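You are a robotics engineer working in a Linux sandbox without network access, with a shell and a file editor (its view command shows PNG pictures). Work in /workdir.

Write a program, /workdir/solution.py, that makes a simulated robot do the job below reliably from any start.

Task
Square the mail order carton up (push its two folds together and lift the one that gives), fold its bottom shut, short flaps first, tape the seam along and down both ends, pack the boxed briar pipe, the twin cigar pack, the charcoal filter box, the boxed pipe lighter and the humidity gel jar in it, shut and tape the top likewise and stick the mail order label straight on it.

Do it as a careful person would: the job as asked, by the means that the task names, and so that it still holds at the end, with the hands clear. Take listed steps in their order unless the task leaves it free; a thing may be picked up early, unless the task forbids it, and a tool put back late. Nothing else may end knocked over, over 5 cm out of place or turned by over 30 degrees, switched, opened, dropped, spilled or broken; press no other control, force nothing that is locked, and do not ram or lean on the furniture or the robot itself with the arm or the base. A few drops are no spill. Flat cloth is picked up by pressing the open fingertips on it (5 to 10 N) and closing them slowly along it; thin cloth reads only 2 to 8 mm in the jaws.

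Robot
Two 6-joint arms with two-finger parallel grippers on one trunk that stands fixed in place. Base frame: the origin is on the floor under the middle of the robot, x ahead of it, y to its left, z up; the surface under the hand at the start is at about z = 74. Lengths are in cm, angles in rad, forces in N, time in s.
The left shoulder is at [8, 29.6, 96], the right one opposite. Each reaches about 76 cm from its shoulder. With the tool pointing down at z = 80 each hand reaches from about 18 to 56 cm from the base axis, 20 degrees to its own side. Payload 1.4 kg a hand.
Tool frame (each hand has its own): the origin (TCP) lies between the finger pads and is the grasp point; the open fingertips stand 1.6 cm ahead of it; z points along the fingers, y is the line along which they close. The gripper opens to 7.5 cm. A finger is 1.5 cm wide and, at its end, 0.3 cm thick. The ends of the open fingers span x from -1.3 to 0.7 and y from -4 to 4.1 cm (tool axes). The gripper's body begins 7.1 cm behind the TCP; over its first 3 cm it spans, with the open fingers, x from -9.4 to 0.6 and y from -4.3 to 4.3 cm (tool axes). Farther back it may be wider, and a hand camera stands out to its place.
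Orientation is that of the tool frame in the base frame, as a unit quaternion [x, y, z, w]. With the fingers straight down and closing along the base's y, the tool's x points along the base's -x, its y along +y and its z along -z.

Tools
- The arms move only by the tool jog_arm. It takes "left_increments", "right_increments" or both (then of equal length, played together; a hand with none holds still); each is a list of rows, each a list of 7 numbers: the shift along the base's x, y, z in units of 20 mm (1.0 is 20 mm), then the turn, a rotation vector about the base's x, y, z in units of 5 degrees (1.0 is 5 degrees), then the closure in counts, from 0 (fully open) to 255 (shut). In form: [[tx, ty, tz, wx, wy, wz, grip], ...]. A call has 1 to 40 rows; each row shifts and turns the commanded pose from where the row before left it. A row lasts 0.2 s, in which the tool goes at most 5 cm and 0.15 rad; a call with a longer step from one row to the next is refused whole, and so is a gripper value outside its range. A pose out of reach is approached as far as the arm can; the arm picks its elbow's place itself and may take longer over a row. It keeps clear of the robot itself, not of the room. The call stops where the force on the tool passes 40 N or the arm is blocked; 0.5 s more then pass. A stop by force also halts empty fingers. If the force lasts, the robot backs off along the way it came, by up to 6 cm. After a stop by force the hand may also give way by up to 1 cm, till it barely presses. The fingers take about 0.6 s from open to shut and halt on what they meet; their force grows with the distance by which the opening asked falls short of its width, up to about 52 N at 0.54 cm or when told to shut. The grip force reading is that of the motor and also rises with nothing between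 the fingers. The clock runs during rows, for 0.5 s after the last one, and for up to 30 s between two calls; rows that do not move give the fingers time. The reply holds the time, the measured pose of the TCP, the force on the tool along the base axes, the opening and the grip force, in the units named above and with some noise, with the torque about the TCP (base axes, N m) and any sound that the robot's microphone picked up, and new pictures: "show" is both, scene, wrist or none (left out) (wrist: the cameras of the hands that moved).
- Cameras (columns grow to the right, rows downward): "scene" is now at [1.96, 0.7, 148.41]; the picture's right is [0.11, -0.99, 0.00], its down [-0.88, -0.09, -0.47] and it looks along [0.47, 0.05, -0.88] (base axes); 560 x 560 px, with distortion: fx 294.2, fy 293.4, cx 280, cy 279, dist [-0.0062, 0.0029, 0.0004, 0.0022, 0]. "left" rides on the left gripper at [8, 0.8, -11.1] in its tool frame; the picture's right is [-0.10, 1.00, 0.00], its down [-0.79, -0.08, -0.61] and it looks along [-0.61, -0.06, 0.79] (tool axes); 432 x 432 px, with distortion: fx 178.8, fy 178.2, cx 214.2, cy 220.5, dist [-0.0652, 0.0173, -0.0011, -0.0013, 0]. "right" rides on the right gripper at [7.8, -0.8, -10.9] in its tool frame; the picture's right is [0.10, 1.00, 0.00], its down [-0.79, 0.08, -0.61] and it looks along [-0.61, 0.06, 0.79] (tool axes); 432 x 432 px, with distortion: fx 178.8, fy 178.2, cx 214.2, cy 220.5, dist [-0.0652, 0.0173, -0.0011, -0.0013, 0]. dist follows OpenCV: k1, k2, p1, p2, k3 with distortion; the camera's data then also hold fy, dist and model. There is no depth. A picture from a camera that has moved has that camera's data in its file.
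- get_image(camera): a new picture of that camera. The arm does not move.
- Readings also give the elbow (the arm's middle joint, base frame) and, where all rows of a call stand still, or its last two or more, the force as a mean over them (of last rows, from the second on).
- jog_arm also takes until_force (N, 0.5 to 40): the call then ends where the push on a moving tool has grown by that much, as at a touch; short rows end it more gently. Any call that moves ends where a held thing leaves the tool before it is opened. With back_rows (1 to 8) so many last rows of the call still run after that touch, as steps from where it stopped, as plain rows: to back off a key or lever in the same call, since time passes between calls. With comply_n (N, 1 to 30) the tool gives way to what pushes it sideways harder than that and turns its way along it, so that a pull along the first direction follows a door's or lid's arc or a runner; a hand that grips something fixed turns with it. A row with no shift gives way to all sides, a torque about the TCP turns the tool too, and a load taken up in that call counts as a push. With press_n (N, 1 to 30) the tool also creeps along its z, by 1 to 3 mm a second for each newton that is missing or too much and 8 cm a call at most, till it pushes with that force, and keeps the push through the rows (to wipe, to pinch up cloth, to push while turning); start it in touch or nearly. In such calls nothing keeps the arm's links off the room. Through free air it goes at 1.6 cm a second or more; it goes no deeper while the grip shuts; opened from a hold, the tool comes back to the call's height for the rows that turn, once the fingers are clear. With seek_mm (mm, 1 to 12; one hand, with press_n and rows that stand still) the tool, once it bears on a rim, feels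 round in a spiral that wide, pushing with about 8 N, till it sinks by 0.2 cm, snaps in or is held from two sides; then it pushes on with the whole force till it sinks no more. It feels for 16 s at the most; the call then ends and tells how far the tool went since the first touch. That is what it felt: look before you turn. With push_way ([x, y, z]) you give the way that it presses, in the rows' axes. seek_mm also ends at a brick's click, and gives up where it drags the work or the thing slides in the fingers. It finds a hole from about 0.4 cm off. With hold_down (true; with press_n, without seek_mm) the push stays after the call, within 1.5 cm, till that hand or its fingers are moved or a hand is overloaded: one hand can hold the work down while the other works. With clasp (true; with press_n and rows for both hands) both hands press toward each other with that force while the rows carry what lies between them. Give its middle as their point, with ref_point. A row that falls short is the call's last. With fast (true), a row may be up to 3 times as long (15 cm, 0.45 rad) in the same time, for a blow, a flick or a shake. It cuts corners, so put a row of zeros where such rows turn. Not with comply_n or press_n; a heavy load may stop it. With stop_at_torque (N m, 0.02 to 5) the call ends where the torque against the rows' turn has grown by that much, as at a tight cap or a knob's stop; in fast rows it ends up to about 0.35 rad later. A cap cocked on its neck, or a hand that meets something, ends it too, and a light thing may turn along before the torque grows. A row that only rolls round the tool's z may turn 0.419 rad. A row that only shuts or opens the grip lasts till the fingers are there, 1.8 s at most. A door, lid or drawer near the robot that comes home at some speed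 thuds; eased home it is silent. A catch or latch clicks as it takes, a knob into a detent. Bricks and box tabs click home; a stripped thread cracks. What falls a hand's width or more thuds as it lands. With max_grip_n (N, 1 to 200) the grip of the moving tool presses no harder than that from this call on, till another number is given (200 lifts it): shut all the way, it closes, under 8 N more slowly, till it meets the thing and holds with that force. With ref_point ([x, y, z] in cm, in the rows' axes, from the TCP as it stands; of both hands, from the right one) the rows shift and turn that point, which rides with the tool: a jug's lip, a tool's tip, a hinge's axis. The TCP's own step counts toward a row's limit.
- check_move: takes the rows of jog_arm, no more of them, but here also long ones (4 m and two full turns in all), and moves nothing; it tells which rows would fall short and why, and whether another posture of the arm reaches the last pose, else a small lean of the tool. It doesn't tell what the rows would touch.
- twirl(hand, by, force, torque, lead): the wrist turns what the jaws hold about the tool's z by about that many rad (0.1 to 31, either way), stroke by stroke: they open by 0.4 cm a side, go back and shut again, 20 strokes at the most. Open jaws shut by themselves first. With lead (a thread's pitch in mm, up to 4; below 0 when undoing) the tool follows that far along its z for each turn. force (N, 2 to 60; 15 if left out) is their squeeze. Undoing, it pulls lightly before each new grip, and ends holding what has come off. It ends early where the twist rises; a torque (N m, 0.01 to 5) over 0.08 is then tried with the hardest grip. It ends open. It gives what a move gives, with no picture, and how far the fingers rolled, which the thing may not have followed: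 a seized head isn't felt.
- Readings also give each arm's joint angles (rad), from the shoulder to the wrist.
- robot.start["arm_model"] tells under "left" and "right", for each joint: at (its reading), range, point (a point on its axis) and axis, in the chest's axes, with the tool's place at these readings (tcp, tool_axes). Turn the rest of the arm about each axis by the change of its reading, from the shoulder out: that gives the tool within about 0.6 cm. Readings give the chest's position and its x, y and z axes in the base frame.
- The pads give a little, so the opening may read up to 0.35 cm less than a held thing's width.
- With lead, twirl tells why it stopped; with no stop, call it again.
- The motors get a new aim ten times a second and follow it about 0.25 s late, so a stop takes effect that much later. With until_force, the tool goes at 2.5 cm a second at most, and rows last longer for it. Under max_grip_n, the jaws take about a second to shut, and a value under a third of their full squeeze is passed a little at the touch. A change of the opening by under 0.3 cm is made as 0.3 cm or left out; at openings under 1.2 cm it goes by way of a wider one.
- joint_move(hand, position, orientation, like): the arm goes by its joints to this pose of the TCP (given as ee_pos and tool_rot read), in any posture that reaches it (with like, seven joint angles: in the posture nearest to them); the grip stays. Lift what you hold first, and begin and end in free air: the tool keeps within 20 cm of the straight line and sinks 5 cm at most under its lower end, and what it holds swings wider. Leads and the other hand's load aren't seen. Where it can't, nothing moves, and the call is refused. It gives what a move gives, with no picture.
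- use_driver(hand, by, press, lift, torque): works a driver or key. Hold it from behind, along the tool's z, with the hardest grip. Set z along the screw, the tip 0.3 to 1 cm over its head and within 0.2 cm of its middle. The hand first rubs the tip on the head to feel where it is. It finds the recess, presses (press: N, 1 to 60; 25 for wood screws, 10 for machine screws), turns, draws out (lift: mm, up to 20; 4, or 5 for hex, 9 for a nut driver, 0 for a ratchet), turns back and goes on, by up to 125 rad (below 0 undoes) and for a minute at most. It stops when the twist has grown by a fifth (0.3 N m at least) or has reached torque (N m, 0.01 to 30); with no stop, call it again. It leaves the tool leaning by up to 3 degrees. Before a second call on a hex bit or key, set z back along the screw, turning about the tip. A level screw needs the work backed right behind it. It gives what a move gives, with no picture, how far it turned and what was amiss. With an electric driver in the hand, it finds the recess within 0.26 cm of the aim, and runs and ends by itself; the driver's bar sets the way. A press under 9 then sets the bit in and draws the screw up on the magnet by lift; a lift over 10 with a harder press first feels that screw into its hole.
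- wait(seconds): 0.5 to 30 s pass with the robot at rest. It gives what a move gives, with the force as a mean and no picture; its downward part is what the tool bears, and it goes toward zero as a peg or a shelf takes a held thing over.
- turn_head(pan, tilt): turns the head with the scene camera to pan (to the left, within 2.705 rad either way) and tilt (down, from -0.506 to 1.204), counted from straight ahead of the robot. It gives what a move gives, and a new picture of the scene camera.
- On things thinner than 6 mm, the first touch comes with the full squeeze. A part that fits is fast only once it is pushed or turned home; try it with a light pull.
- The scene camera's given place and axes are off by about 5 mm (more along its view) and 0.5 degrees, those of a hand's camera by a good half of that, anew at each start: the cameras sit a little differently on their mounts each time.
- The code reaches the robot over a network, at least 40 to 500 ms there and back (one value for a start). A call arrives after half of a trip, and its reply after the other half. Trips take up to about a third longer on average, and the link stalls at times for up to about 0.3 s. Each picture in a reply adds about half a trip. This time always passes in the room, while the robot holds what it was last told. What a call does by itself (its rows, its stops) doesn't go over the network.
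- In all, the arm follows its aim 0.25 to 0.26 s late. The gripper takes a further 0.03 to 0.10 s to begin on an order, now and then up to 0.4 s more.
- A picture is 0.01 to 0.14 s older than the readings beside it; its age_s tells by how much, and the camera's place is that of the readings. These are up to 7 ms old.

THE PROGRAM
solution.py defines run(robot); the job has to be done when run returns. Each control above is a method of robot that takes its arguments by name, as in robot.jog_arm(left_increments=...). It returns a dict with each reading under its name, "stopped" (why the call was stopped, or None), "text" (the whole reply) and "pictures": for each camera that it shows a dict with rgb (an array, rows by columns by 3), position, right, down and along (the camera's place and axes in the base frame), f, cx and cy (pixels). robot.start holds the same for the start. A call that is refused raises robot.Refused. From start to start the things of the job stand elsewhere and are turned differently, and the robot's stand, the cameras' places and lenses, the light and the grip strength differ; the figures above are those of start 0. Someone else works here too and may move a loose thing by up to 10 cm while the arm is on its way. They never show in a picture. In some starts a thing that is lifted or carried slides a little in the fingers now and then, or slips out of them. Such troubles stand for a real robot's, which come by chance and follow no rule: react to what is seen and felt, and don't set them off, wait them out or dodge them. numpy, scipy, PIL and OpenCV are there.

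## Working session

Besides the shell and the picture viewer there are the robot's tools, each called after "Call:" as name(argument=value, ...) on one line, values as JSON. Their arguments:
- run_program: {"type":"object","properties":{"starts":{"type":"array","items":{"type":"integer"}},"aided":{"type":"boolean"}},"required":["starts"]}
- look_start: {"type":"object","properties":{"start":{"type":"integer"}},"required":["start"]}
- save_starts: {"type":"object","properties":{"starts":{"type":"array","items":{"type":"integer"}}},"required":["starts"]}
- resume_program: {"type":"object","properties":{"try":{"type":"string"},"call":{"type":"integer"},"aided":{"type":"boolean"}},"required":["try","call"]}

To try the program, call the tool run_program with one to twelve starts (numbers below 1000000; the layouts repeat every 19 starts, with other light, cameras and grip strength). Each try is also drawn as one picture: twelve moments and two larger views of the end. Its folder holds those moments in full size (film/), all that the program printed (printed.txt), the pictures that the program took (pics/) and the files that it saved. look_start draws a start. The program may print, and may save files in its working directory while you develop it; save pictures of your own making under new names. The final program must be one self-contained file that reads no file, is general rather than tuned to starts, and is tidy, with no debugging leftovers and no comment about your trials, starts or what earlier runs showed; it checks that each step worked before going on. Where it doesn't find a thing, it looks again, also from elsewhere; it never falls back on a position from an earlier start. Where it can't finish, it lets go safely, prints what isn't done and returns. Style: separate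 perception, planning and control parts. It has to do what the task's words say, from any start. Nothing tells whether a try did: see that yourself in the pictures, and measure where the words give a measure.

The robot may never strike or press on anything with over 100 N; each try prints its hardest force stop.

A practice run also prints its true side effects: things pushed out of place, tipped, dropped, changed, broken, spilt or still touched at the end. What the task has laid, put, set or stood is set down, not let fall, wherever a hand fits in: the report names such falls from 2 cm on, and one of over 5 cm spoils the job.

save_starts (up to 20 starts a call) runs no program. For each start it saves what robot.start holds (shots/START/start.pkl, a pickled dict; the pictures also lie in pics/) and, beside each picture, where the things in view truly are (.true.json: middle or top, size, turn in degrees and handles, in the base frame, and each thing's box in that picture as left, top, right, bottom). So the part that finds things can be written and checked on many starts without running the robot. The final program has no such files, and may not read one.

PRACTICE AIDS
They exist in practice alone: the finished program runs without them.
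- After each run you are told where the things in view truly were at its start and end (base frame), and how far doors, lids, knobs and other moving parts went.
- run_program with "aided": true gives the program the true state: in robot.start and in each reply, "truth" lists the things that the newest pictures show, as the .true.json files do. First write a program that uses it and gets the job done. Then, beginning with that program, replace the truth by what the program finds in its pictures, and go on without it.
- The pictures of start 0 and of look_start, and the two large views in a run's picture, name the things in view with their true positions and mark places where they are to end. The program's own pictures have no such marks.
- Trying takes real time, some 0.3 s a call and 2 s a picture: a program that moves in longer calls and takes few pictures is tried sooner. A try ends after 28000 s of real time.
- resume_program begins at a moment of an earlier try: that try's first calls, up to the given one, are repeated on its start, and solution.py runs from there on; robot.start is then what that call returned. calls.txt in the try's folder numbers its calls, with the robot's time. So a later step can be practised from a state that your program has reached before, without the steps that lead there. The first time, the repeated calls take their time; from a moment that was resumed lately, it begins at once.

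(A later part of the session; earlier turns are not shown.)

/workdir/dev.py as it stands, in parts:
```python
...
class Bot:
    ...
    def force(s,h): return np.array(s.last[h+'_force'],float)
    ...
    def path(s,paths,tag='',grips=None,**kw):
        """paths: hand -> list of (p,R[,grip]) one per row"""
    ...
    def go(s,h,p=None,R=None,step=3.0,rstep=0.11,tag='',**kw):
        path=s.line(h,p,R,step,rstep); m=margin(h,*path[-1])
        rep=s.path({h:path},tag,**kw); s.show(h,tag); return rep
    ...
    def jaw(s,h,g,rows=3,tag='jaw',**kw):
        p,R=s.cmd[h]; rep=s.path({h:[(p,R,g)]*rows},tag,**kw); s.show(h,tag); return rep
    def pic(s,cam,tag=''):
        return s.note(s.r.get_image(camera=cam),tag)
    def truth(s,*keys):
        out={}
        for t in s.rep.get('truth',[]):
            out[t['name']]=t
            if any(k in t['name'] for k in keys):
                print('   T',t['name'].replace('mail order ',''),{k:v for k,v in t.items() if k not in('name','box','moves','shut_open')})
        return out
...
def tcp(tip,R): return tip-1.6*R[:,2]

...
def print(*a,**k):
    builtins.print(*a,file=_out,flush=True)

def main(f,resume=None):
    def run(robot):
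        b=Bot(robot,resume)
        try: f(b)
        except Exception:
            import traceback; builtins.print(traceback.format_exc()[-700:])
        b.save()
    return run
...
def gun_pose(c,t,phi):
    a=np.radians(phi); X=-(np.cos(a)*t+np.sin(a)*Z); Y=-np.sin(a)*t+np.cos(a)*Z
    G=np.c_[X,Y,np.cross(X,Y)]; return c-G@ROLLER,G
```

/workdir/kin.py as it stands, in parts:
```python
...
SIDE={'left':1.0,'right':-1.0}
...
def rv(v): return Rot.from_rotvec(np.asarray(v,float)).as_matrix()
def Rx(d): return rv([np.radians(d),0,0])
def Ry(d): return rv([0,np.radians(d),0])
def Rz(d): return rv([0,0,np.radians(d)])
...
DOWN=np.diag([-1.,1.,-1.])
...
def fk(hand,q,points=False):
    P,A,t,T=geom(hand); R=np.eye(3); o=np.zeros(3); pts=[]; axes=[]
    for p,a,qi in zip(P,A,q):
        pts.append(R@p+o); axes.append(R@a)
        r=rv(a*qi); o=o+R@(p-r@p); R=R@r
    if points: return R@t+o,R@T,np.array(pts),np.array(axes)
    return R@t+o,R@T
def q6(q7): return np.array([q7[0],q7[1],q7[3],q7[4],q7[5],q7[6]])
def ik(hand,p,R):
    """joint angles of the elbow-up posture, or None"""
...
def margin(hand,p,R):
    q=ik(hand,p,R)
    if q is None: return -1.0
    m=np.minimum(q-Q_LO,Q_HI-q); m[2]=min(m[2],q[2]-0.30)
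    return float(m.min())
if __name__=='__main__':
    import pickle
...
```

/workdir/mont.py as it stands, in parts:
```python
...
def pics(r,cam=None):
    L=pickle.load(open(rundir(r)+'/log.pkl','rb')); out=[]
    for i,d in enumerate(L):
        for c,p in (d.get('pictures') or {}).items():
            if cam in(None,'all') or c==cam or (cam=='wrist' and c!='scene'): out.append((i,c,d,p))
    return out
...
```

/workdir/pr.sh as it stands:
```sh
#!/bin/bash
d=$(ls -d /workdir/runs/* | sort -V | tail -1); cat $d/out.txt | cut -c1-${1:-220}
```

View /workdir/v/a.png

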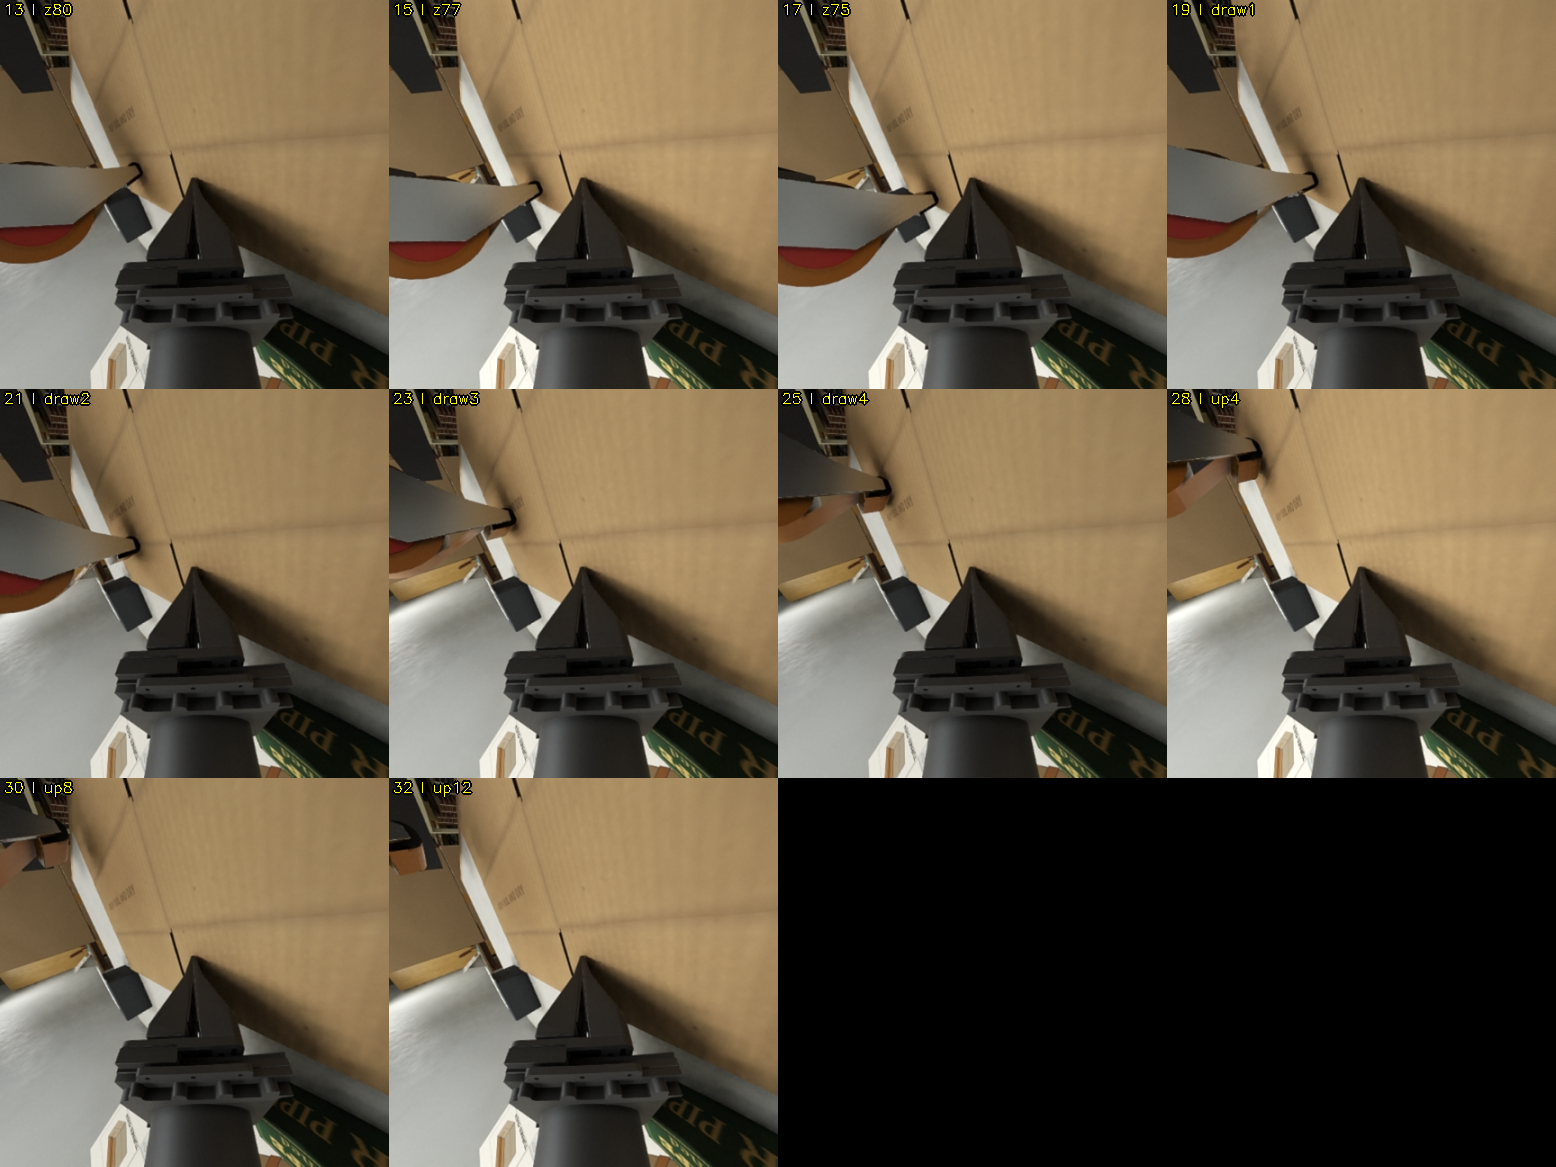

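```bash
cd /workdir; python3 mont.py last left 3 4 0,30,150,180 -6: b; python3 - <<'E'
import sys; sys.path.insert(0,'/workdir')
from mont import *
import os
for r in (3,4,7,8,9,10):
    try:
        P=pics(str(r),'all'); print(r,[(i,c[0],d['tag']) for i,c,d,p in P])
    except Exception as e: print(r,e)
E
```

```text
(1200, 1800, 3)
3 [(0, 's', 'start'), (0, 'r', 'start'), (0, 'l', 'start'), (1, 'r', 'gun top'), (2, 'r', 'nose top'), (3, 'r', 'blade top'), (5, 'r', 'gun from right'), (7, 'r', 'gun from left'), (9, 'r', 'nose from left'), (11, 'r', 'label'), (13, 'r', 'fold'), (15, 's', 'board'), (15, 'r', 'board')]
4 [(0, 's', 'start'), (0, 'r', 'start'), (0, 'l', 'start'), (3, 'l', 'yaw 0'), (5, 'l', 'yaw 90'), (7, 'l', 'yaw -70'), (9, 'l', 'yaw 45'), (12, 'l', 'closed'), (14, 'l', 'closed'), (15, 'r', 'closed'), (16, 's', '')]
7 [Errno 2] No such file or directory: '/workdir/runs/007_start9/log.pkl'
8 [(10, 's', 'push'), (10, 'r', 'push'), (10, 'l', 'push'), (11, 's', 'a20'), (13, 's', 'a60'), (14, 's', 'arc90'), (15, 's', 'arc105'), (19, 's', 'arc150'), (22, 's', 'arc105'), (23, 's', 'arc90'), (26, 's', '')]
9 [(19, 's', 'arc120'), (35, 's', '')]
10 [(0, 's', 'start'), (0, 'r', 'start'), (0, 'l', 'start'), (1, 'r', ''), (1, 'l', ''), (3, 'r', ''), (4, 'r', 'jaw'), (5, 's', ''), (5, 'r', ''), (7, 's', ''), (7, 'r', '')]
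```

View /workdir/v/b.png

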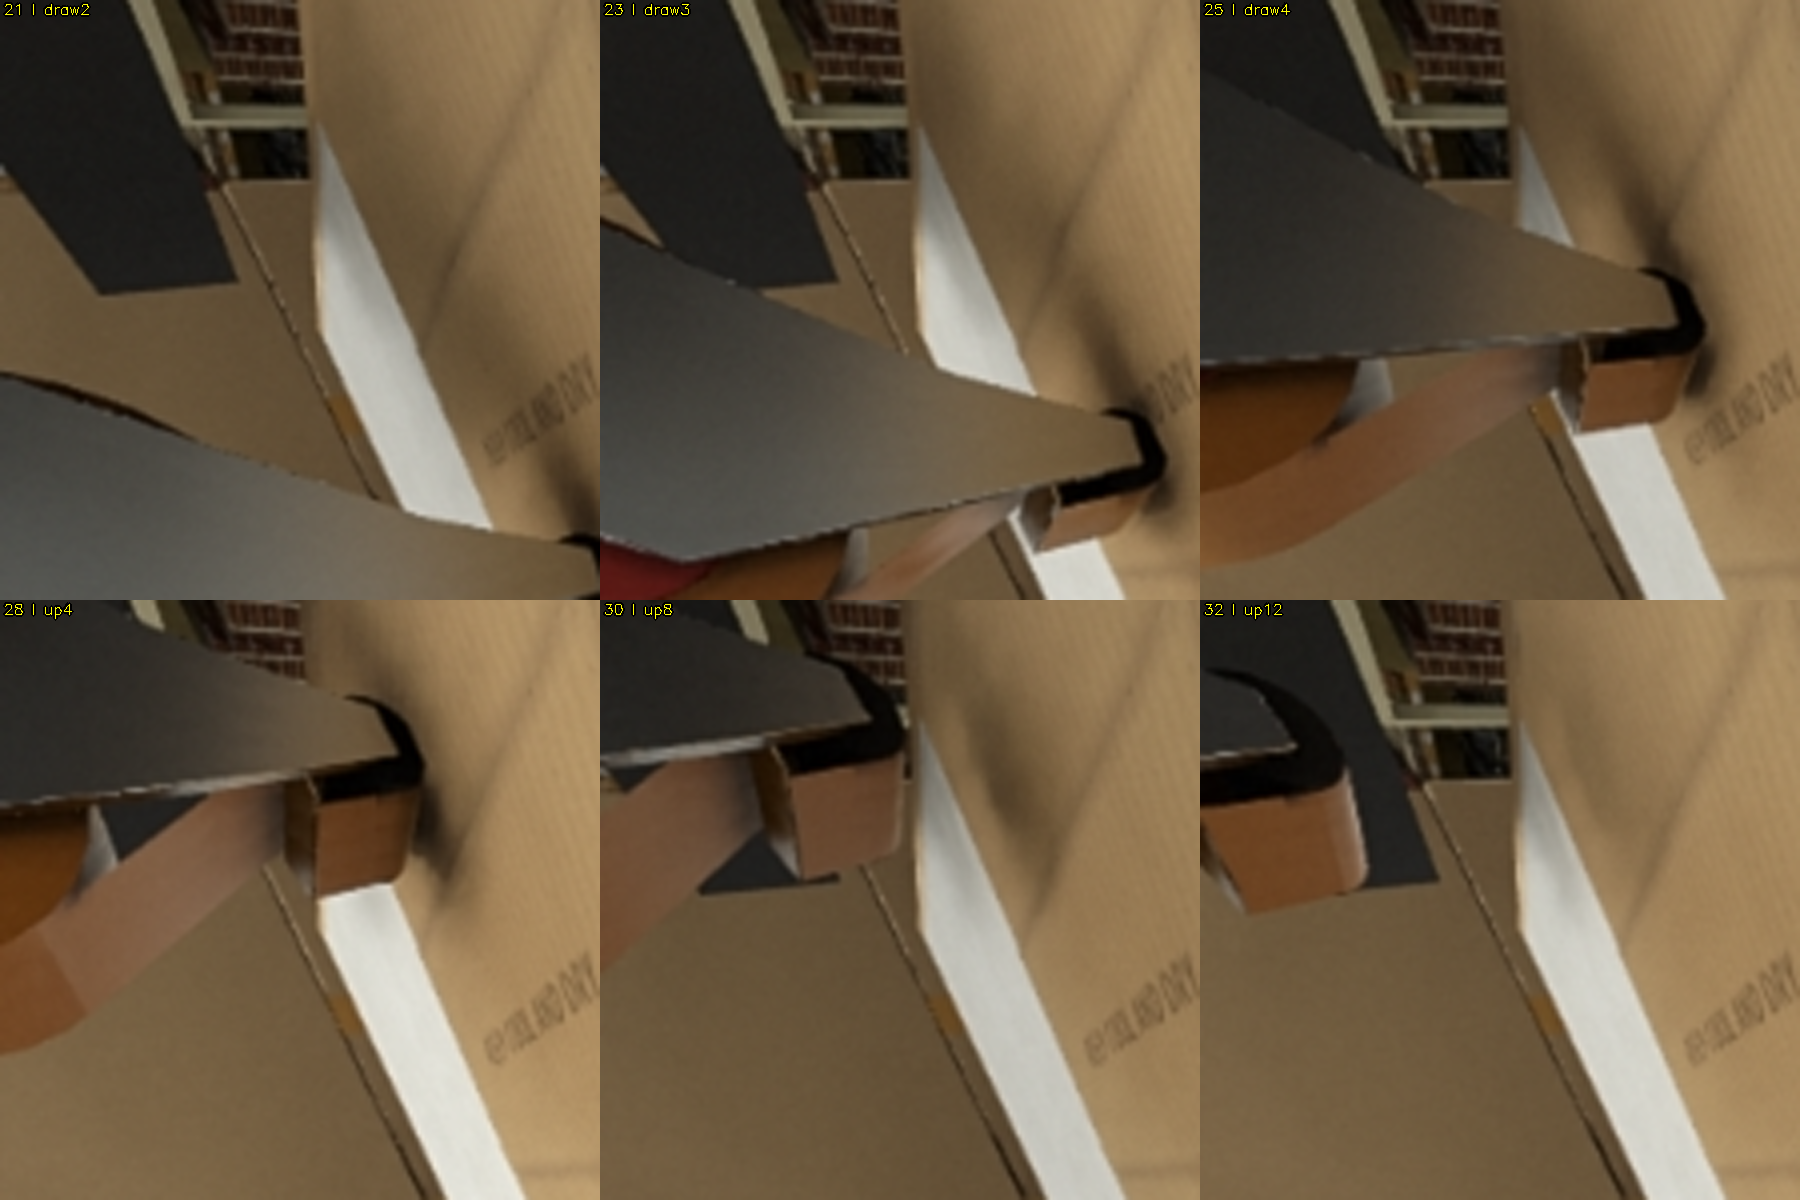

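```bash
cd /workdir; python3 mont.py 3 right 3 1.3 - 1,2,3,4,6,9 b
```

```text
(1124, 1686, 3)
```

View /workdir/v/b.png

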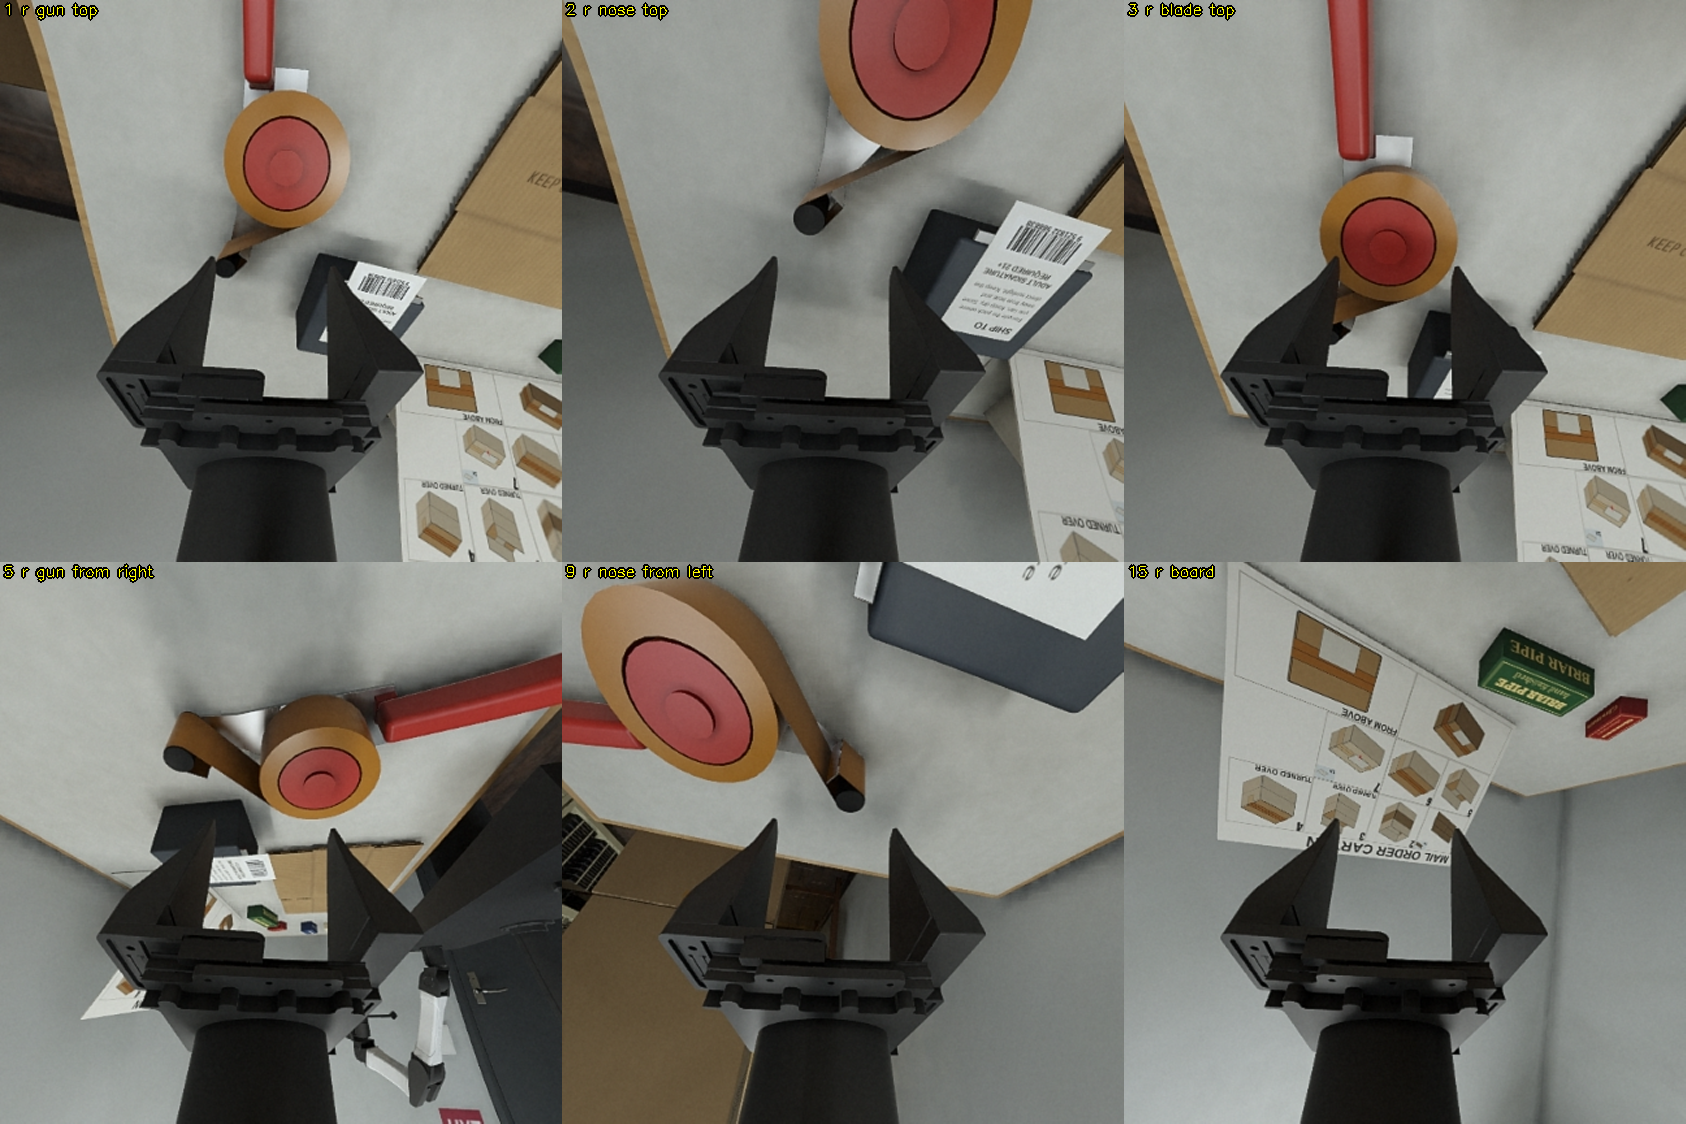

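```bash
cd /workdir; cat > fitk.py <<'E'
import pickle,glob,numpy as np
from kin import *
np.set_printoptions(precision=3,suppress=True,linewidth=160)
rows={h:[] for h in SIDE}; seen=set()
for f in sorted(glob.glob('runs/*/log.pkl')):
    for d in pickle.load(open(f,'rb')):
        if d.get('stopped') or 'cmd' not in d: continue
        for h in SIDE:
            key=(h,tuple(d[h+'_force']),d['clock'])
            if key in seen: continue
            seen.add(key)
            q=q6(d[h+'_joint angles']); qc=ik(h,*d['cmd'][h])
            if qc is None or margin(h,*d['cmd'][h])<0.05: continue
            p,R,P,A=fk(h,q,True); F=np.array(d[h+'_force']); M=np.array(d[h+'_moment'])
            tau=np.array([a@(np.cross((p-o)/100,F)+M) for o,a in zip(P,A)])
            rows[h].append(np.r_[q-qc,tau])
for h in SIDE:
    X=np.array(rows[h]); print(h,len(X))
    for j in range(6):
        x,y=X[:,j],X[:,6+j]; ok=np.abs(x)<0.5
        for it in range(4):
            c=np.polyfit(x[ok],y[ok],1); r=y-np.polyval(c,x); ok=np.abs(r)<3*np.std(r[ok])
        print(j,'kp',c,'res',np.std(r[ok]).round(3),'range',x[ok].min().round(3),x[ok].max().round(3),ok.sum())
E
python3 fitk.py
```

```text
Traceback (most recent call last):
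  File "/workdir/fitk.py", line 9, in <module>
    key=(h,tuple(d[h+'_force']),d['clock'])
                 ~^^^^^^^^^^^^
KeyError: 'left_force'
```

```bash
cd /workdir; sed -i "s/if d.get('stopped') or 'cmd' not in d: continue/if d.get('stopped') or 'cmd' not in d or 'left_force' not in d: continue/" fitk.py; python3 fitk.py
```

```text
left 113
0 kp [81.555  0.449] res 0.518 range -0.072 0.006 113
1 kp [61.991  0.571] res 0.427 range -0.058 0.004 107
2 kp [58.762  0.36 ] res 0.658 range -0.03 0.022 113
3 kp [10.568  0.543] res 0.509 range -0.025 0.05 112
4 kp [12.162 -0.167] res 0.189 range -0.076 0.119 112
5 kp [14.19   0.023] res 0.078 range -0.02 0.013 110
right 101
0 kp [-0.056 -0.036] res 0.369 range -0.454 0.014 93
1 kp [1.42 0.27] res 0.704 range -0.281 0.024 100
2 kp [10.066  0.391] res 1.266 range -0.043 0.237 101
3 kp [10.604  0.21 ] res 0.696 range -0.126 0.198 100
4 kp [10.9   -0.014] res 0.25 range -0.028 0.191 98
5 kp [ 0.198 -0.056] res 0.173 range -0.464 0.024 100
```

```bash
cd /workdir; cat >> fitk.py <<'E'
kp=np.array([80,80,80,10,10,10])
for h in SIDE:
    X=np.array(rows[h]); r=X[:,6:]-X[:,:6]*kp; ok=(np.abs(r)<3).all(1)
    print(h,ok.sum(),'mean',r[ok].mean(0),'std',r[ok].std(0))
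    print('slopes',[np.polyfit(X[ok,j],X[ok,6+j],1).round(2) for j in range(6)])
X=np.array(rows['right']); print(np.c_[X[-28:,:6]*kp,X[-28:,6:]].round(2))
E
python3 fitk.py | tail -33
```

```text
5 kp [ 0.198 -0.056] res 0.173 range -0.464 0.024 100
left 113 mean [ 0.44   0.789  0.377  0.56  -0.169  0.028] std [0.519 0.731 0.684 0.531 0.211 0.093]
slopes [array([81.55,  0.45]), array([58.74,  0.4 ]), array([58.76,  0.36]), array([9.76, 0.56]), array([12.17, -0.16]), array([14.46,  0.02])]
right 98 mean [-0.104  0.335 -0.069  0.15  -0.009 -0.037] std [0.541 0.843 0.887 0.692 0.286 0.112]
slopes [array([57.5 , -0.13]), array([33.  ,  0.27]), array([67.64,  0.02]), array([12.57,  0.13]), array([9.13, 0.01]), array([ 8.66, -0.04])]
[[-0.45  1.8   2.13  0.39  0.21 -0.15 -0.24  1.64  1.43  0.06  0.45 -0.11]
 [ 0.27  0.56  2.32  0.3   0.66  0.16  1.68  1.75  2.74  0.94  0.63 -0.09]
 [ 0.27  0.4   2.32  0.28  0.66  0.16  0.71  1.44  1.82  0.58  0.5   0.03]
 [ 0.27  0.4   2.32  0.28  0.66  0.16  1.12  1.74  2.48  0.87  0.56 -0.  ]
 [ 0.27  0.72  0.89  0.39  0.66  0.15  0.54  0.83  1.3   0.64  0.19  0.19]
 [ 0.27  0.55  0.46  0.46  0.66  0.11 -0.16  0.98  0.59  0.26  0.38  0.3 ]
 [ 0.11 -0.33 -0.56  0.14  0.4  -0.04 -0.03  0.04 -0.14  0.01 -0.04  0.12]
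 [-0.05 -1.35 -0.62  0.02  0.2  -0.13  0.24 -1.23 -0.58 -0.02 -0.51 -0.  ]
 [ 0.54  0.56 -0.55 -0.68  0.14 -0.18 -0.73  0.29 -1.05 -0.78  0.71 -0.25]
 [ 0.11  0.37 -0.86 -0.53  0.15 -0.27 -0.94 -0.11 -1.5  -0.89  0.61 -0.17]
 [-0.21  0.82 -0.89 -0.57  0.15 -0.35  0.55 -0.2  -0.39 -0.43  0.11 -0.27]
 [ 0.09 -0.18 -0.89 -0.45  0.19 -0.21 -1.11 -0.14 -1.49 -0.94  0.52 -0.15]
 [-0.15  1.24  1.86  0.24  0.45 -0.06 -0.27  0.96  1.14 -0.03  0.89  0.07]
 [-0.07  1.21  2.07  0.16  0.45  0.03 -0.12  0.94  1.29  0.02  0.79  0.08]
 [-0.15  1.11  1.73  0.27  0.45  0.03  0.24  0.98  1.81  0.28  0.86  0.1 ]
 [ 0.59 -0.12  2.53  0.36  0.63  0.24  1.06  1.52  2.38  0.84  0.46 -0.02]
 [ 0.59 -0.12  2.53  0.36  0.63  0.24  0.59  1.21  1.76  0.62  0.34  0.04]
 [ 0.59 -0.12  2.53  0.36  0.63  0.24  1.04  1.48  2.45  0.93  0.32  0.  ]
 [ 0.59 -0.1   1.21  0.39  0.61  0.24 -0.32  0.68  0.28  0.22  0.28  0.29]
 [ 0.43 -1.77 -0.12 -0.24  0.16  0.11 -0.14 -0.85 -0.88 -0.23 -0.19  0.1 ]
 [ 0.19 -2.85 -0.69 -0.55 -0.21 -0.15  0.07 -2.3  -1.8  -0.66 -0.79 -0.08]
 [ 0.32 -1.24 -1.28 -0.82 -0.2  -0.36 -0.1  -1.43 -2.01 -0.97 -0.21 -0.32]
 [ 0.76 -0.77 -1.28 -1.04 -0.19 -0.28 -0.14 -1.04 -1.62 -0.92 -0.01 -0.43]
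 [-0.05 -0.49 -1.77 -0.84 -0.26 -0.46 -0.41 -1.11 -2.06 -1.   -0.08 -0.34]
 [-0.03 -1.02 -1.77 -0.77 -0.28 -0.49 -0.09 -0.95 -1.72 -0.91 -0.22 -0.39]
 [ 0.21 -0.69  1.84  0.15  0.08 -0.02 -0.02  0.4   1.03  0.06  0.57 -0.14]
 [-0.03  0.71  2.11  0.45  0.38  0.07  0.09  1.02  2.36  0.44  1.04  0.05]
 [-0.35  0.7   2.32  0.39  0.4   0.03  0.09  0.8   2.12  0.46  0.85 -0.04]]
```

```bash
cd /workdir; cat >> kin.py <<'E'
E
python3 - <<'E'
import re
s=open('/workdir/kin.py').read()
s=s.replace("if __name__=='__main__':","""KP=np.array([80,80,80,10,10,10.])
def torques(hand,q,loads):
    _,_,P,A=fk(hand,q,True)
    return sum(np.einsum('ij,ij->i',A,np.cross((np.asarray(c)-P)/100,F)) for c,F in loads)
def ff(hand,p,R,loads,kp=KP):
    \"\"\"command that rests at p,R under loads [(point, force on the tool)]\"\"\"
    q=ik(hand,p,R)
    if q is None: return p,R
    return fk(hand,q-torques(hand,q,loads)/kp)
if __name__=='__main__':""")
open('/workdir/kin.py','w').write(s)
E
cat > /tmp/s.py <<'E'
import sys; sys.path.insert(0,'/workdir')
from dev import *
import builtins,glob
from scipy.optimize import least_squares
Rg=Ry(-30)@DOWN; pg=np.array([-6.0,-1.7,-0.7])
D=[]
for r,ks in ((10,(5,6,7)),(11,(9,13,32,34)),(12,(9,29,31))):
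    L=pickle.load(open(glob.glob(f'/workdir/runs/{r:03d}*')[0]+'/log.pkl','rb'))
    for k in ks:
        d=L[k]; q=q6(d['right_joint angles']); D.append((q,(q-ik('right',*d['cmd']['right']))*KP))
def res(x):
    o=[]
    for q,tau in D:
        p,R=fk('right',q); G=R@Rg.T; c=p+G@(np.array([x[1],x[2],0])-pg)
        o.append((torques('right',q,[(c,[0,0,-x[0]])])-tau)/[.5,.7,.7,.15,.1,.1])
    return np.ravel(o)
s=least_squares(res,[4,0,0]); builtins.print(s.x); builtins.print(res(s.x).reshape(-1,6)*[.5,.7,.7,.15,.1,.1])
E
python3 /tmp/s.py
```

```text
[3.53 2.67 0.21]
[[-0.1  -0.94 -0.43 -0.04  0.09  0.02]
 [ 0.45 -0.66 -0.91 -0.03  0.1   0.12]
 [ 0.64 -0.36  0.5  -0.29  0.13  0.14]
 [-0.27  0.74 -1.18  0.   -0.12 -0.05]
 [-0.27  0.59  0.21 -0.08 -0.12 -0.04]
 [ 0.07 -0.54 -1.08 -0.01  0.16  0.08]
 [ 0.15 -0.44 -0.7  -0.12  0.16  0.08]
 [-0.59  1.3  -1.3   0.05 -0.15 -0.13]
 [ 0.03 -0.13 -0.9  -0.12  0.16  0.04]
 [ 0.35 -0.11 -1.1  -0.06  0.14  0.08]]
```

```bash
cd /workdir; cat > solution.py <<'E'
import sys; sys.path.insert(0,'/workdir')
from dev import *
def f(b):
    Rg=Ry(-30)@DOWN; pg=np.array([-6.0,-1.7,-0.7])
    t=Rz(185)@[1,0,0]
    def tool(c,phi,F=(0,0,0),lean=0):
        c=np.array(c,float); o,G=gun_pose(c,t,phi); Q=rv(t*np.radians(lean)); o=c+Q@(o-c); G=Q@G
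        return ff('right',o+G@pg,G@Rg,[(o+G@[2.7,.2,0],[0,0,-4.0]),(c,F)])
    RL=Rz(-25)@Rx(-45)@DOWN
    b.go('left',tcp(np.array([40,6,82.]),RL),RL)
    b.go('right',*tool([44,-12,82],60))
    b.go('left',tcp(np.array([44,-1,80.]),RL),RL); b.go('left',tcp(np.array([44,-1,71.]),RL),RL,step=1.5)
    def look(tag):
        b.pic('left',tag); g=b.truth().get('red tape gun'); print('   gun',g and (g['centre'],g['tilt'],g['foot_top_z']),[k for k in b.truth() if 'tape' in k])
        print('   tau',(q6(b.last['right_joint angles'])-ik('right',*b.cmd['right']))*KP)
    c=np.array([44,-12,77.]); look('air')
    for F in (0,6,12,18):
        b.go('right',*tool(c,60,[0,0,F]),step=1); look(f'F{F}')
    b.jaw('right',255,10)
    for k in range(1,5):
        b.go('right',*tool(c+t*4*k,60,[0,0,18]),step=0.6); look(f'draw{k}'); 
    c=c+t*16
    for dz in (0,4):
        b.go('right',*tool(c+Z*dz,60),step=1); look(f'up{dz}')
    b.pic('scene')
run=main(f,(10,7))
E
```

```text
(no output)
```

Call:
resume_program(try="runs/010_start9", call=7, aided=true)

```text
start 9: the program ran to its end; ended at 52 s after 27 calls; force stops 0; side effects: wc carton left top is still touched; wc gun is still touched; picture: runs/013_start9/film.png
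truly, at the start (base frame, cm): mail order carton middle [37.0, 3.4, 74.2], turned -98.0 degrees; boxed briar pipe middle [58.5, 10.2, 75.9], turned -84.0 degrees; mail order carton inside top [32.6, 4.0, 82.8], turned -98.0 degrees; twin cigar pack middle [38.0, 39.1, 75.3], turned -84.0 degrees; charcoal filter box middle [46.7, 32.5, 75.7], turned 101.0 degrees; boxed pipe lighter middle [58.4, 27.5, 75.4], turned 21.0 degrees; humidity gel jar middle [27.9, 29.9, 75.9], turned -30.0 degrees; mail order label middle [48.9, -35.1, 81.5], turned -98.0 degrees; red tape gun middle [32.0, -47.0, 76.9], turned 2.0 degrees; label feeder middle [51.5, -35.4, 77.7], turned -98.0 degrees; mail order carton right wall middle [34.2, -17.4, 74.5], turned to 2.0 degrees (shut 90.0, open 0.0); mail order carton right bottom flap middle [25.2, -16.2, 74.5], turned to -0.0 degrees (shut 90.0, open 0.0); mail order carton back wall middle [34.7, -13.4, 75.2], turned to 178.0 degrees (shut 90.0, open 0.0); mail order carton back bottom flap middle [25.4, -12.1, 75.2], turned to 0.0 degrees (shut 90.0, open 0.0); mail order carton back top flap middle [44.0, -14.7, 75.2], turned to 0.0 degrees (shut 90.0, open 0.0)
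truly, at the end (base frame, cm): boxed briar pipe middle [58.5, 10.2, 75.9], turned -84.0 degrees; mail order carton inside top [32.8, 2.6, 82.8], turned -99.0 degrees; twin cigar pack middle [38.0, 39.1, 75.3], turned -84.0 degrees; charcoal filter box middle [46.7, 32.5, 75.7], turned 101.0 degrees; boxed pipe lighter middle [58.4, 27.5, 75.4], turned 21.0 degrees; humidity gel jar middle [27.9, 29.9, 75.9], turned -30.0 degrees; mail order label middle [48.9, -35.1, 81.5], turned -98.0 degrees; mail order carton front top flap middle [46.5, 0.5, 74.2], turned to -0.0 degrees (shut 90.0, open 0.0); mail order carton left top flap middle [46.7, 4.5, 74.8], turned to 0.4 degrees (shut 90.0, open 0.0); red tape gun middle [25.3, -14.5, 94.3], turned -12.0 degrees; mail order carton left wall middle [37.8, 5.9, 74.9], turned to 2.0 degrees (shut 90.0, open 0.0); mail order carton back top flap middle [43.9, -16.3, 75.1], turned to 0.4 degrees (shut 90.0, open 0.0); mail order carton front bottom flap middle [28.0, 3.4, 74.2], turned to 0.0 degrees (shut 90.0, open 0.0); mail order carton left bottom flap middle [29.0, 7.3, 74.9], turned to 0.0 degrees (shut 90.0, open 0.0); mail order carton back wall middle [34.6, -14.8, 75.2], turned to 178.0 degrees (shut 90.0, open 0.0); mail order carton back bottom flap middle [25.3, -13.4, 75.2], turned to 0.0 degrees (shut 90.0, open 0.0)
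truly, parts that move: mail order carton right wall turns from 90 (shut) to 0 (open) degrees: 2 at the start, 2 to 2 on the way, 2 at the end; mail order carton right bottom flap turns from 90 (shut) to 0 (open) degrees: -0 at the start, -0 to -0 on the way, -0 at the end; mail order carton back wall turns from 90 (shut) to 0 (open) degrees: 178 at the start, 178 to 178 on the way, 178 at the end; mail order carton back bottom flap turns from 90 (shut) to 0 (open) degrees: 0 at the start, 0 to 0 on the way, 0 at the end; mail order carton back top flap turns from 90 (shut) to 0 (open) degrees: 0 at the start, 0 to 0.5 on the way, 0.4 at the end; mail order carton left wall turns from 90 (shut) to 0 (open) degrees: 2 at the start, 2 to 2 on the way, 2 at the end; mail order carton left top flap turns from 90 (shut) to 0 (open) degrees: 0 at the start, 0 to 0.4 on the way, 0.4 at the end; mail order carton front top flap turns from 90 (shut) to 0 (open) degrees: 0 at the start, 0 to 0 on the way, -0 at the end
```

```bash
cd /workdir; ./pr.sh 200; python3 mont.py last left 4 1.5 0,20,250,270 -8:
```

```text
#8          t=21.5 l pos [40.48  7.37 83.27] err [0.   0.34 0.14] rerr [ 0.16 -0.25  0.33] F [-6.2  1.   0.9] w 0.0 38.4 
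#9          t=22.8 r pos [ 36.45 -11.81 101.17] err [-0.52 -0.11 -2.03] rerr [-3.24  5.06 -1.95] F [-6.7  3.1 -4.9] w 2.18 52.7 
#10          t=24.2 l pos [44.76  0.33 81.21] err [0.28 0.3  0.08] rerr [ 0.15 -0.82  0.18] F [-11.1   4.    1.3] w 0.0 38.6 
#11          t=26.1 l pos [44.82 -0.65 76.1 ] err [ 0.34 -0.68  3.97] rerr [-3.55  1.56  1.19] F [-6.6  3.9  9.5] w 0.0 38.7 
   gun ([41.4, -12.8, 95.4], 83, [78.7, 112.2]) ['red tape gun']
   tau [0.35 0.04 2.15 0.45 0.66 0.19]
#13          t=28.3 r pos [ 37.09 -11.74  96.9 ] err [-0.02 -0.04 -1.22] rerr [-2.75  2.84 -1.67] F [-0.7  0.5 -1. ] w 2.18 53.1 
   gun ([42.2, -12.6, 91.4], 83, [74.7, 108.0]) ['red tape gun']
   tau [ 0.51 -0.04  0.81  0.24  0.59  0.17]
#15          t=30.1 r pos [ 37.   -11.79  96.68] err [0.44 0.27 1.58] rerr [ 1.33 -5.52  1.38] F [0.3 0.1 4.1] w 2.18 53.3 
   gun ([42.1, -12.6, 91.3], 83, [74.7, 108.0]) ['red tape gun']
   tau [ 0.35 -1.93 -0.95 -0.43 -0.25 -0.21]
#17          t=32.0 r pos [ 36.95 -11.87  96.39] err [1.39 0.71 4.25] rerr [  5.54 -12.87   3.83] F [-0.8  1.2  9.3] w 2.18 53.0 
   gun ([42.1, -12.6, 91.3], 83, [74.7, 108.0]) ['red tape gun']
   tau [ 0.35 -3.97 -2.88 -1.03 -1.04 -0.47]
#19          t=33.8 r pos [ 36.89 -11.91  96.15] err [2.77 1.33 6.83] rerr [ 10.4  -20.29   5.74] F [-0.5  1.  16.5] w 2.18 52.7 
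   gun ([42.0, -12.6, 91.3], 83, [74.7, 107.9]) ['red tape gun']
   tau [ 0.19 -6.1  -4.56 -1.75 -1.86 -0.69]
#21 jaw      t=36.9 r pos [ 36.88 -11.89  96.16] err [2.76 1.35 6.84] rerr [ 10.48 -20.35   5.71] F [-0.7  1.  14.9] w 2.18 53.0 
#22          t=39.0 r pos [ 33.75 -12.31  95.69] err [3.56 1.26 5.89] rerr [  8.78 -22.22   5.82] F [ 2.3  0.2 11.2] w 2.2 52.9 
   gun ([39.1, -13.3, 91.1], 82, [74.6, 107.6]) ['red tape gun']
   tau [ 0.48 -4.03 -5.32 -2.1  -1.59 -0.85]
#24          t=41.4 r pos [ 30.06 -12.86  95.44] err [3.8  1.04 5.26] rerr [  7.45 -23.06   5.84] F [ 2.1  2.  10.7] w 2.2 52.4 
   gun ([35.5, -13.9, 91.0], 81, [74.6, 107.4]) ['red tape gun']
   tau [ 0.15 -3.5  -5.13 -2.24 -1.44 -0.94]
#26          t=43.9 r pos [ 26.07 -13.32  95.27] err [3.72 0.89 4.81] rerr [  7.01 -22.65   5.69] F [ 3.6  1.4 12. ] w 2.2 52.6 
   gun ([31.5, -14.5, 91.0], 80, [74.6, 107.3]) ['red tape gun']
   tau [-0.02 -2.97 -4.96 -2.18 -1.4  -0.99]
#28          t=46.3 r pos [ 22.11 -13.67  95.08] err [3.64 0.85 4.44] rerr [  6.17 -21.89   5.23] F [3.6 0.3 9.7] w 2.2 53.4 
   gun ([27.6, -15.1, 90.9], 79, [74.5, 107.2]) ['red tape gun']
   tau [ 0.46 -2.71 -5.05 -2.12 -1.28 -0.89]
#30          t=48.9 r pos [ 21.02 -13.15  96.87] err [-0.15 -0.04 -0.87] rerr [-2.62  2.42 -1.08] F [ 1.   0.3 -4.1] w 2.18 53.1 
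   gun ([26.2, -14.4, 91.4], 83, [74.7, 108.0]) ['red tape gun']
   tau [ 0.7  -0.79  0.35  0.31  0.53  0.17]
#32          t=51.0 r pos [ 20.52 -13.22 100.09] err [-0.54 -0.11 -1.71] rerr [-2.59  5.32 -1.16] F [-0.1  0.4 -5.2] w 2.18 52.8 
   gun ([25.3, -14.5, 94.3], 83, [77.5, 111.0]) ['red tape gun']
   tau [0.3  0.89 1.79 0.51 0.51 0.1 ]
(750, 1500, 3)
```

View /workdir/v/a.png

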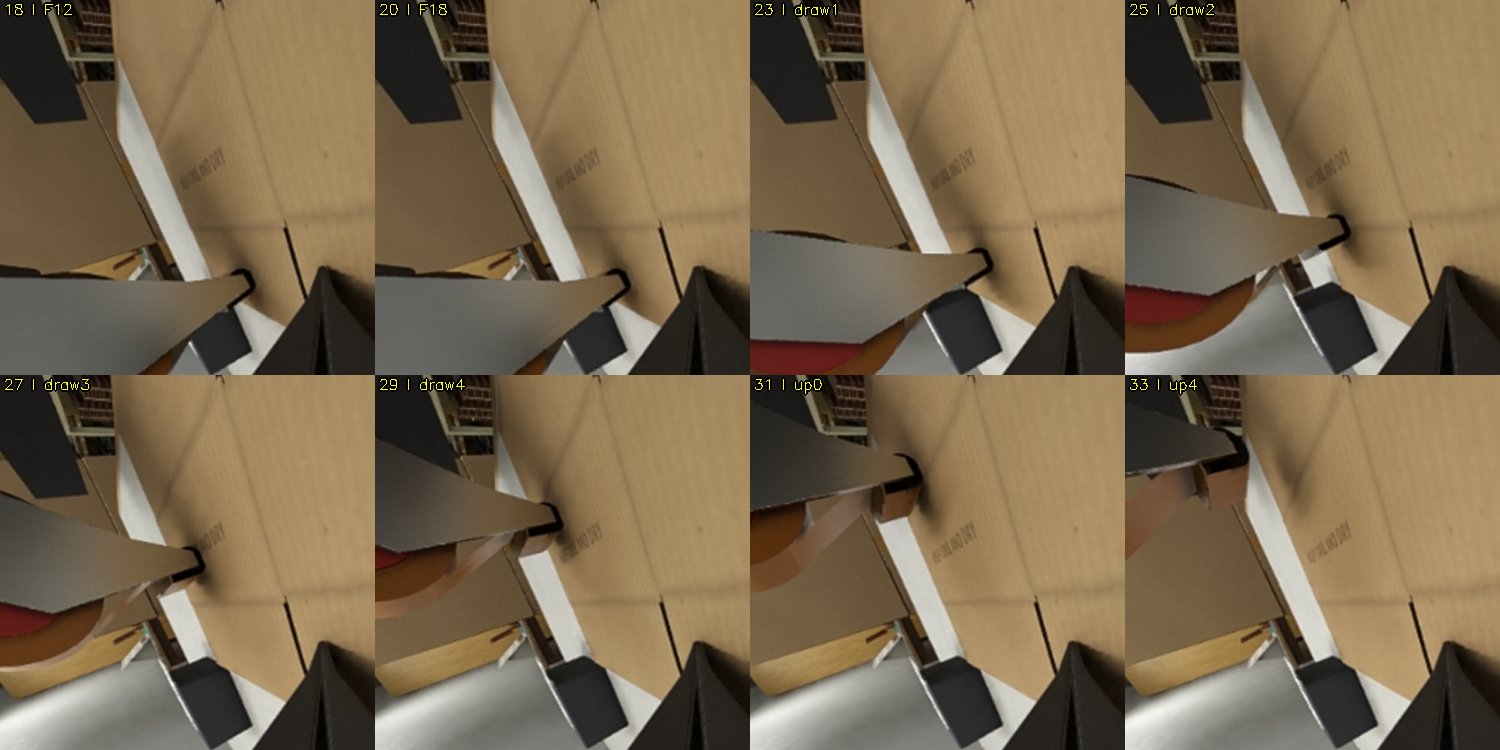

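```bash
cd /workdir
cat > solution.py <<'E'
import sys; sys.path.insert(0,'/workdir')
from dev import *
def f(b):
    Rg=Ry(-30)@DOWN; pg=np.array([-6.0,-1.7,-0.7])
    t=Rz(176)@[1,0,0]
    def tool(c,phi,F=(0,0,0),lean=6):
        c=np.array(c,float); o,G=gun_pose(c,t,phi); Q=rv(t*np.radians(lean)); o=c+Q@(o-c); G=Q@G
        return ff('right',o+G@pg,G@Rg,[(o+G@[2.7,.2,0],[0,0,-4.0]),(c,F)])
    RL=Rz(25)@Rx(-55)@DOWN
    b.go('left',tcp(np.array([36,13,82.]),RL),RL)
    b.go('left',tcp(np.array([36,12.5,72.]),RL),RL,step=1.5)
    c=np.array([40,6.5,77.])
    b.go('right',*tool(c+4*Z,60))
    def look(tag):
        b.pic('left',tag); g=b.truth().get('red tape gun'); print('   gun',g and (g['centre'],g['tilt'],g['foot_top_z']),[k for k in b.truth() if 'tape' in k])
        print('   tau',(q6(b.last['right_joint angles'])-ik('right',*b.cmd['right']))*KP)
    for F in (0,12):
        b.go('right',*tool(c,60,[0,0,F]),step=1); look(f'F{F}')
    b.jaw('right',255,5)
    for k in range(1,4):
        b.go('right',*tool(c+t*4*k,60,[0,0,12]),step=0.6); look(f'draw{k}'); 
    c=c+t*12
    for dz in (0,4,8):
        b.go('right',*tool(c+Z*dz,60),step=1); look(f'up{dz}')
    b.pic('scene')
run=main(f,(10,7))
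E
```

```text
(no output)
```

Call:
resume_program(try="runs/010_start9", call=7, aided=true)

```text
start 9: the program ran to its end; ended at 39 s after 21 calls; force stops 0; side effects: wc carton left is still touched; wc gun is still touched; picture: runs/014_start9/film.png
truly, at the start (base frame, cm): mail order carton middle [37.0, 3.4, 74.2], turned -98.0 degrees; boxed briar pipe middle [58.5, 10.2, 75.9], turned -84.0 degrees; mail order carton inside top [32.6, 4.0, 82.8], turned -98.0 degrees; twin cigar pack middle [38.0, 39.1, 75.3], turned -84.0 degrees; charcoal filter box middle [46.7, 32.5, 75.7], turned 101.0 degrees; boxed pipe lighter middle [58.4, 27.5, 75.4], turned 21.0 degrees; humidity gel jar middle [27.9, 29.9, 75.9], turned -30.0 degrees; mail order label middle [48.9, -35.1, 81.5], turned -98.0 degrees; red tape gun middle [32.0, -47.0, 76.9], turned 2.0 degrees; label feeder middle [51.5, -35.4, 77.7], turned -98.0 degrees; mail order carton right wall middle [34.2, -17.4, 74.5], turned to 2.0 degrees (shut 90.0, open 0.0); mail order carton right bottom flap middle [25.2, -16.2, 74.5], turned to -0.0 degrees (shut 90.0, open 0.0); mail order carton back wall middle [34.7, -13.4, 75.2], turned to 178.0 degrees (shut 90.0, open 0.0); mail order carton back bottom flap middle [25.4, -12.1, 75.2], turned to 0.0 degrees (shut 90.0, open 0.0); mail order carton back top flap middle [44.0, -14.7, 75.2], turned to 0.0 degrees (shut 90.0, open 0.0)
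truly, at the end (base frame, cm): mail order carton middle [37.0, 2.8, 74.2], turned -98.0 degrees; boxed briar pipe middle [58.5, 10.2, 75.9], turned -84.0 degrees; mail order carton inside top [32.6, 3.4, 82.8], turned -98.0 degrees; twin cigar pack middle [38.0, 39.1, 75.3], turned -84.0 degrees; charcoal filter box middle [46.7, 32.5, 75.7], turned 101.0 degrees; boxed pipe lighter middle [58.4, 27.5, 75.4], turned 21.0 degrees; humidity gel jar middle [27.9, 29.9, 75.9], turned -30.0 degrees; mail order label middle [48.9, -35.1, 81.5], turned -98.0 degrees; mail order carton left wall middle [37.5, 6.8, 74.9], turned to 2.0 degrees (shut 90.0, open 0.0); red tape gun middle [38.1, -5.7, 91.8], turned -40.0 degrees; mail order carton left bottom flap middle [28.6, 8.0, 74.9], turned to 0.0 degrees (shut 90.0, open 0.0); mail order carton left top flap middle [46.5, 5.6, 74.9], turned to 0.0 degrees (shut 90.0, open 0.0); mail order carton front bottom flap middle [27.7, 4.1, 74.2], turned to 0.0 degrees (shut 90.0, open 0.0); mail order carton back wall middle [34.7, -14.0, 75.2], turned to 178.0 degrees (shut 90.0, open 0.0); mail order carton back bottom flap middle [25.4, -12.8, 75.2], turned to 0.0 degrees (shut 90.0, open 0.0); mail order carton back top flap middle [44.0, -15.3, 75.2], turned to 0.0 degrees (shut 90.0, open 0.0)
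truly, parts that move: mail order carton right wall turns from 90 (shut) to 0 (open) degrees: 2 at the start, 2 to 2 on the way, 2 at the end; mail order carton right bottom flap turns from 90 (shut) to 0 (open) degrees: -0 at the start, -0 to -0 on the way, -0 at the end; mail order carton back wall turns from 90 (shut) to 0 (open) degrees: 178 at the start, 178 to 178 on the way, 178 at the end; mail order carton back bottom flap turns from 90 (shut) to 0 (open) degrees: 0 at the start, 0 to 0 on the way, 0 at the end; mail order carton back top flap turns from 90 (shut) to 0 (open) degrees: 0 at the start, 0 to 0 on the way, 0 at the end; mail order carton left wall turns from 90 (shut) to 0 (open) degrees: 2 at the start, 2 to 2 on the way, 2 at the end; mail order carton left top flap turns from 90 (shut) to 0 (open) degrees: 0 at the start, 0 to 0 on the way, 0 at the end; mail order carton front top flap turns from 90 (shut) to 0 (open) degrees: 0 at the start, 0 to 0 on the way, 0 at the end
```

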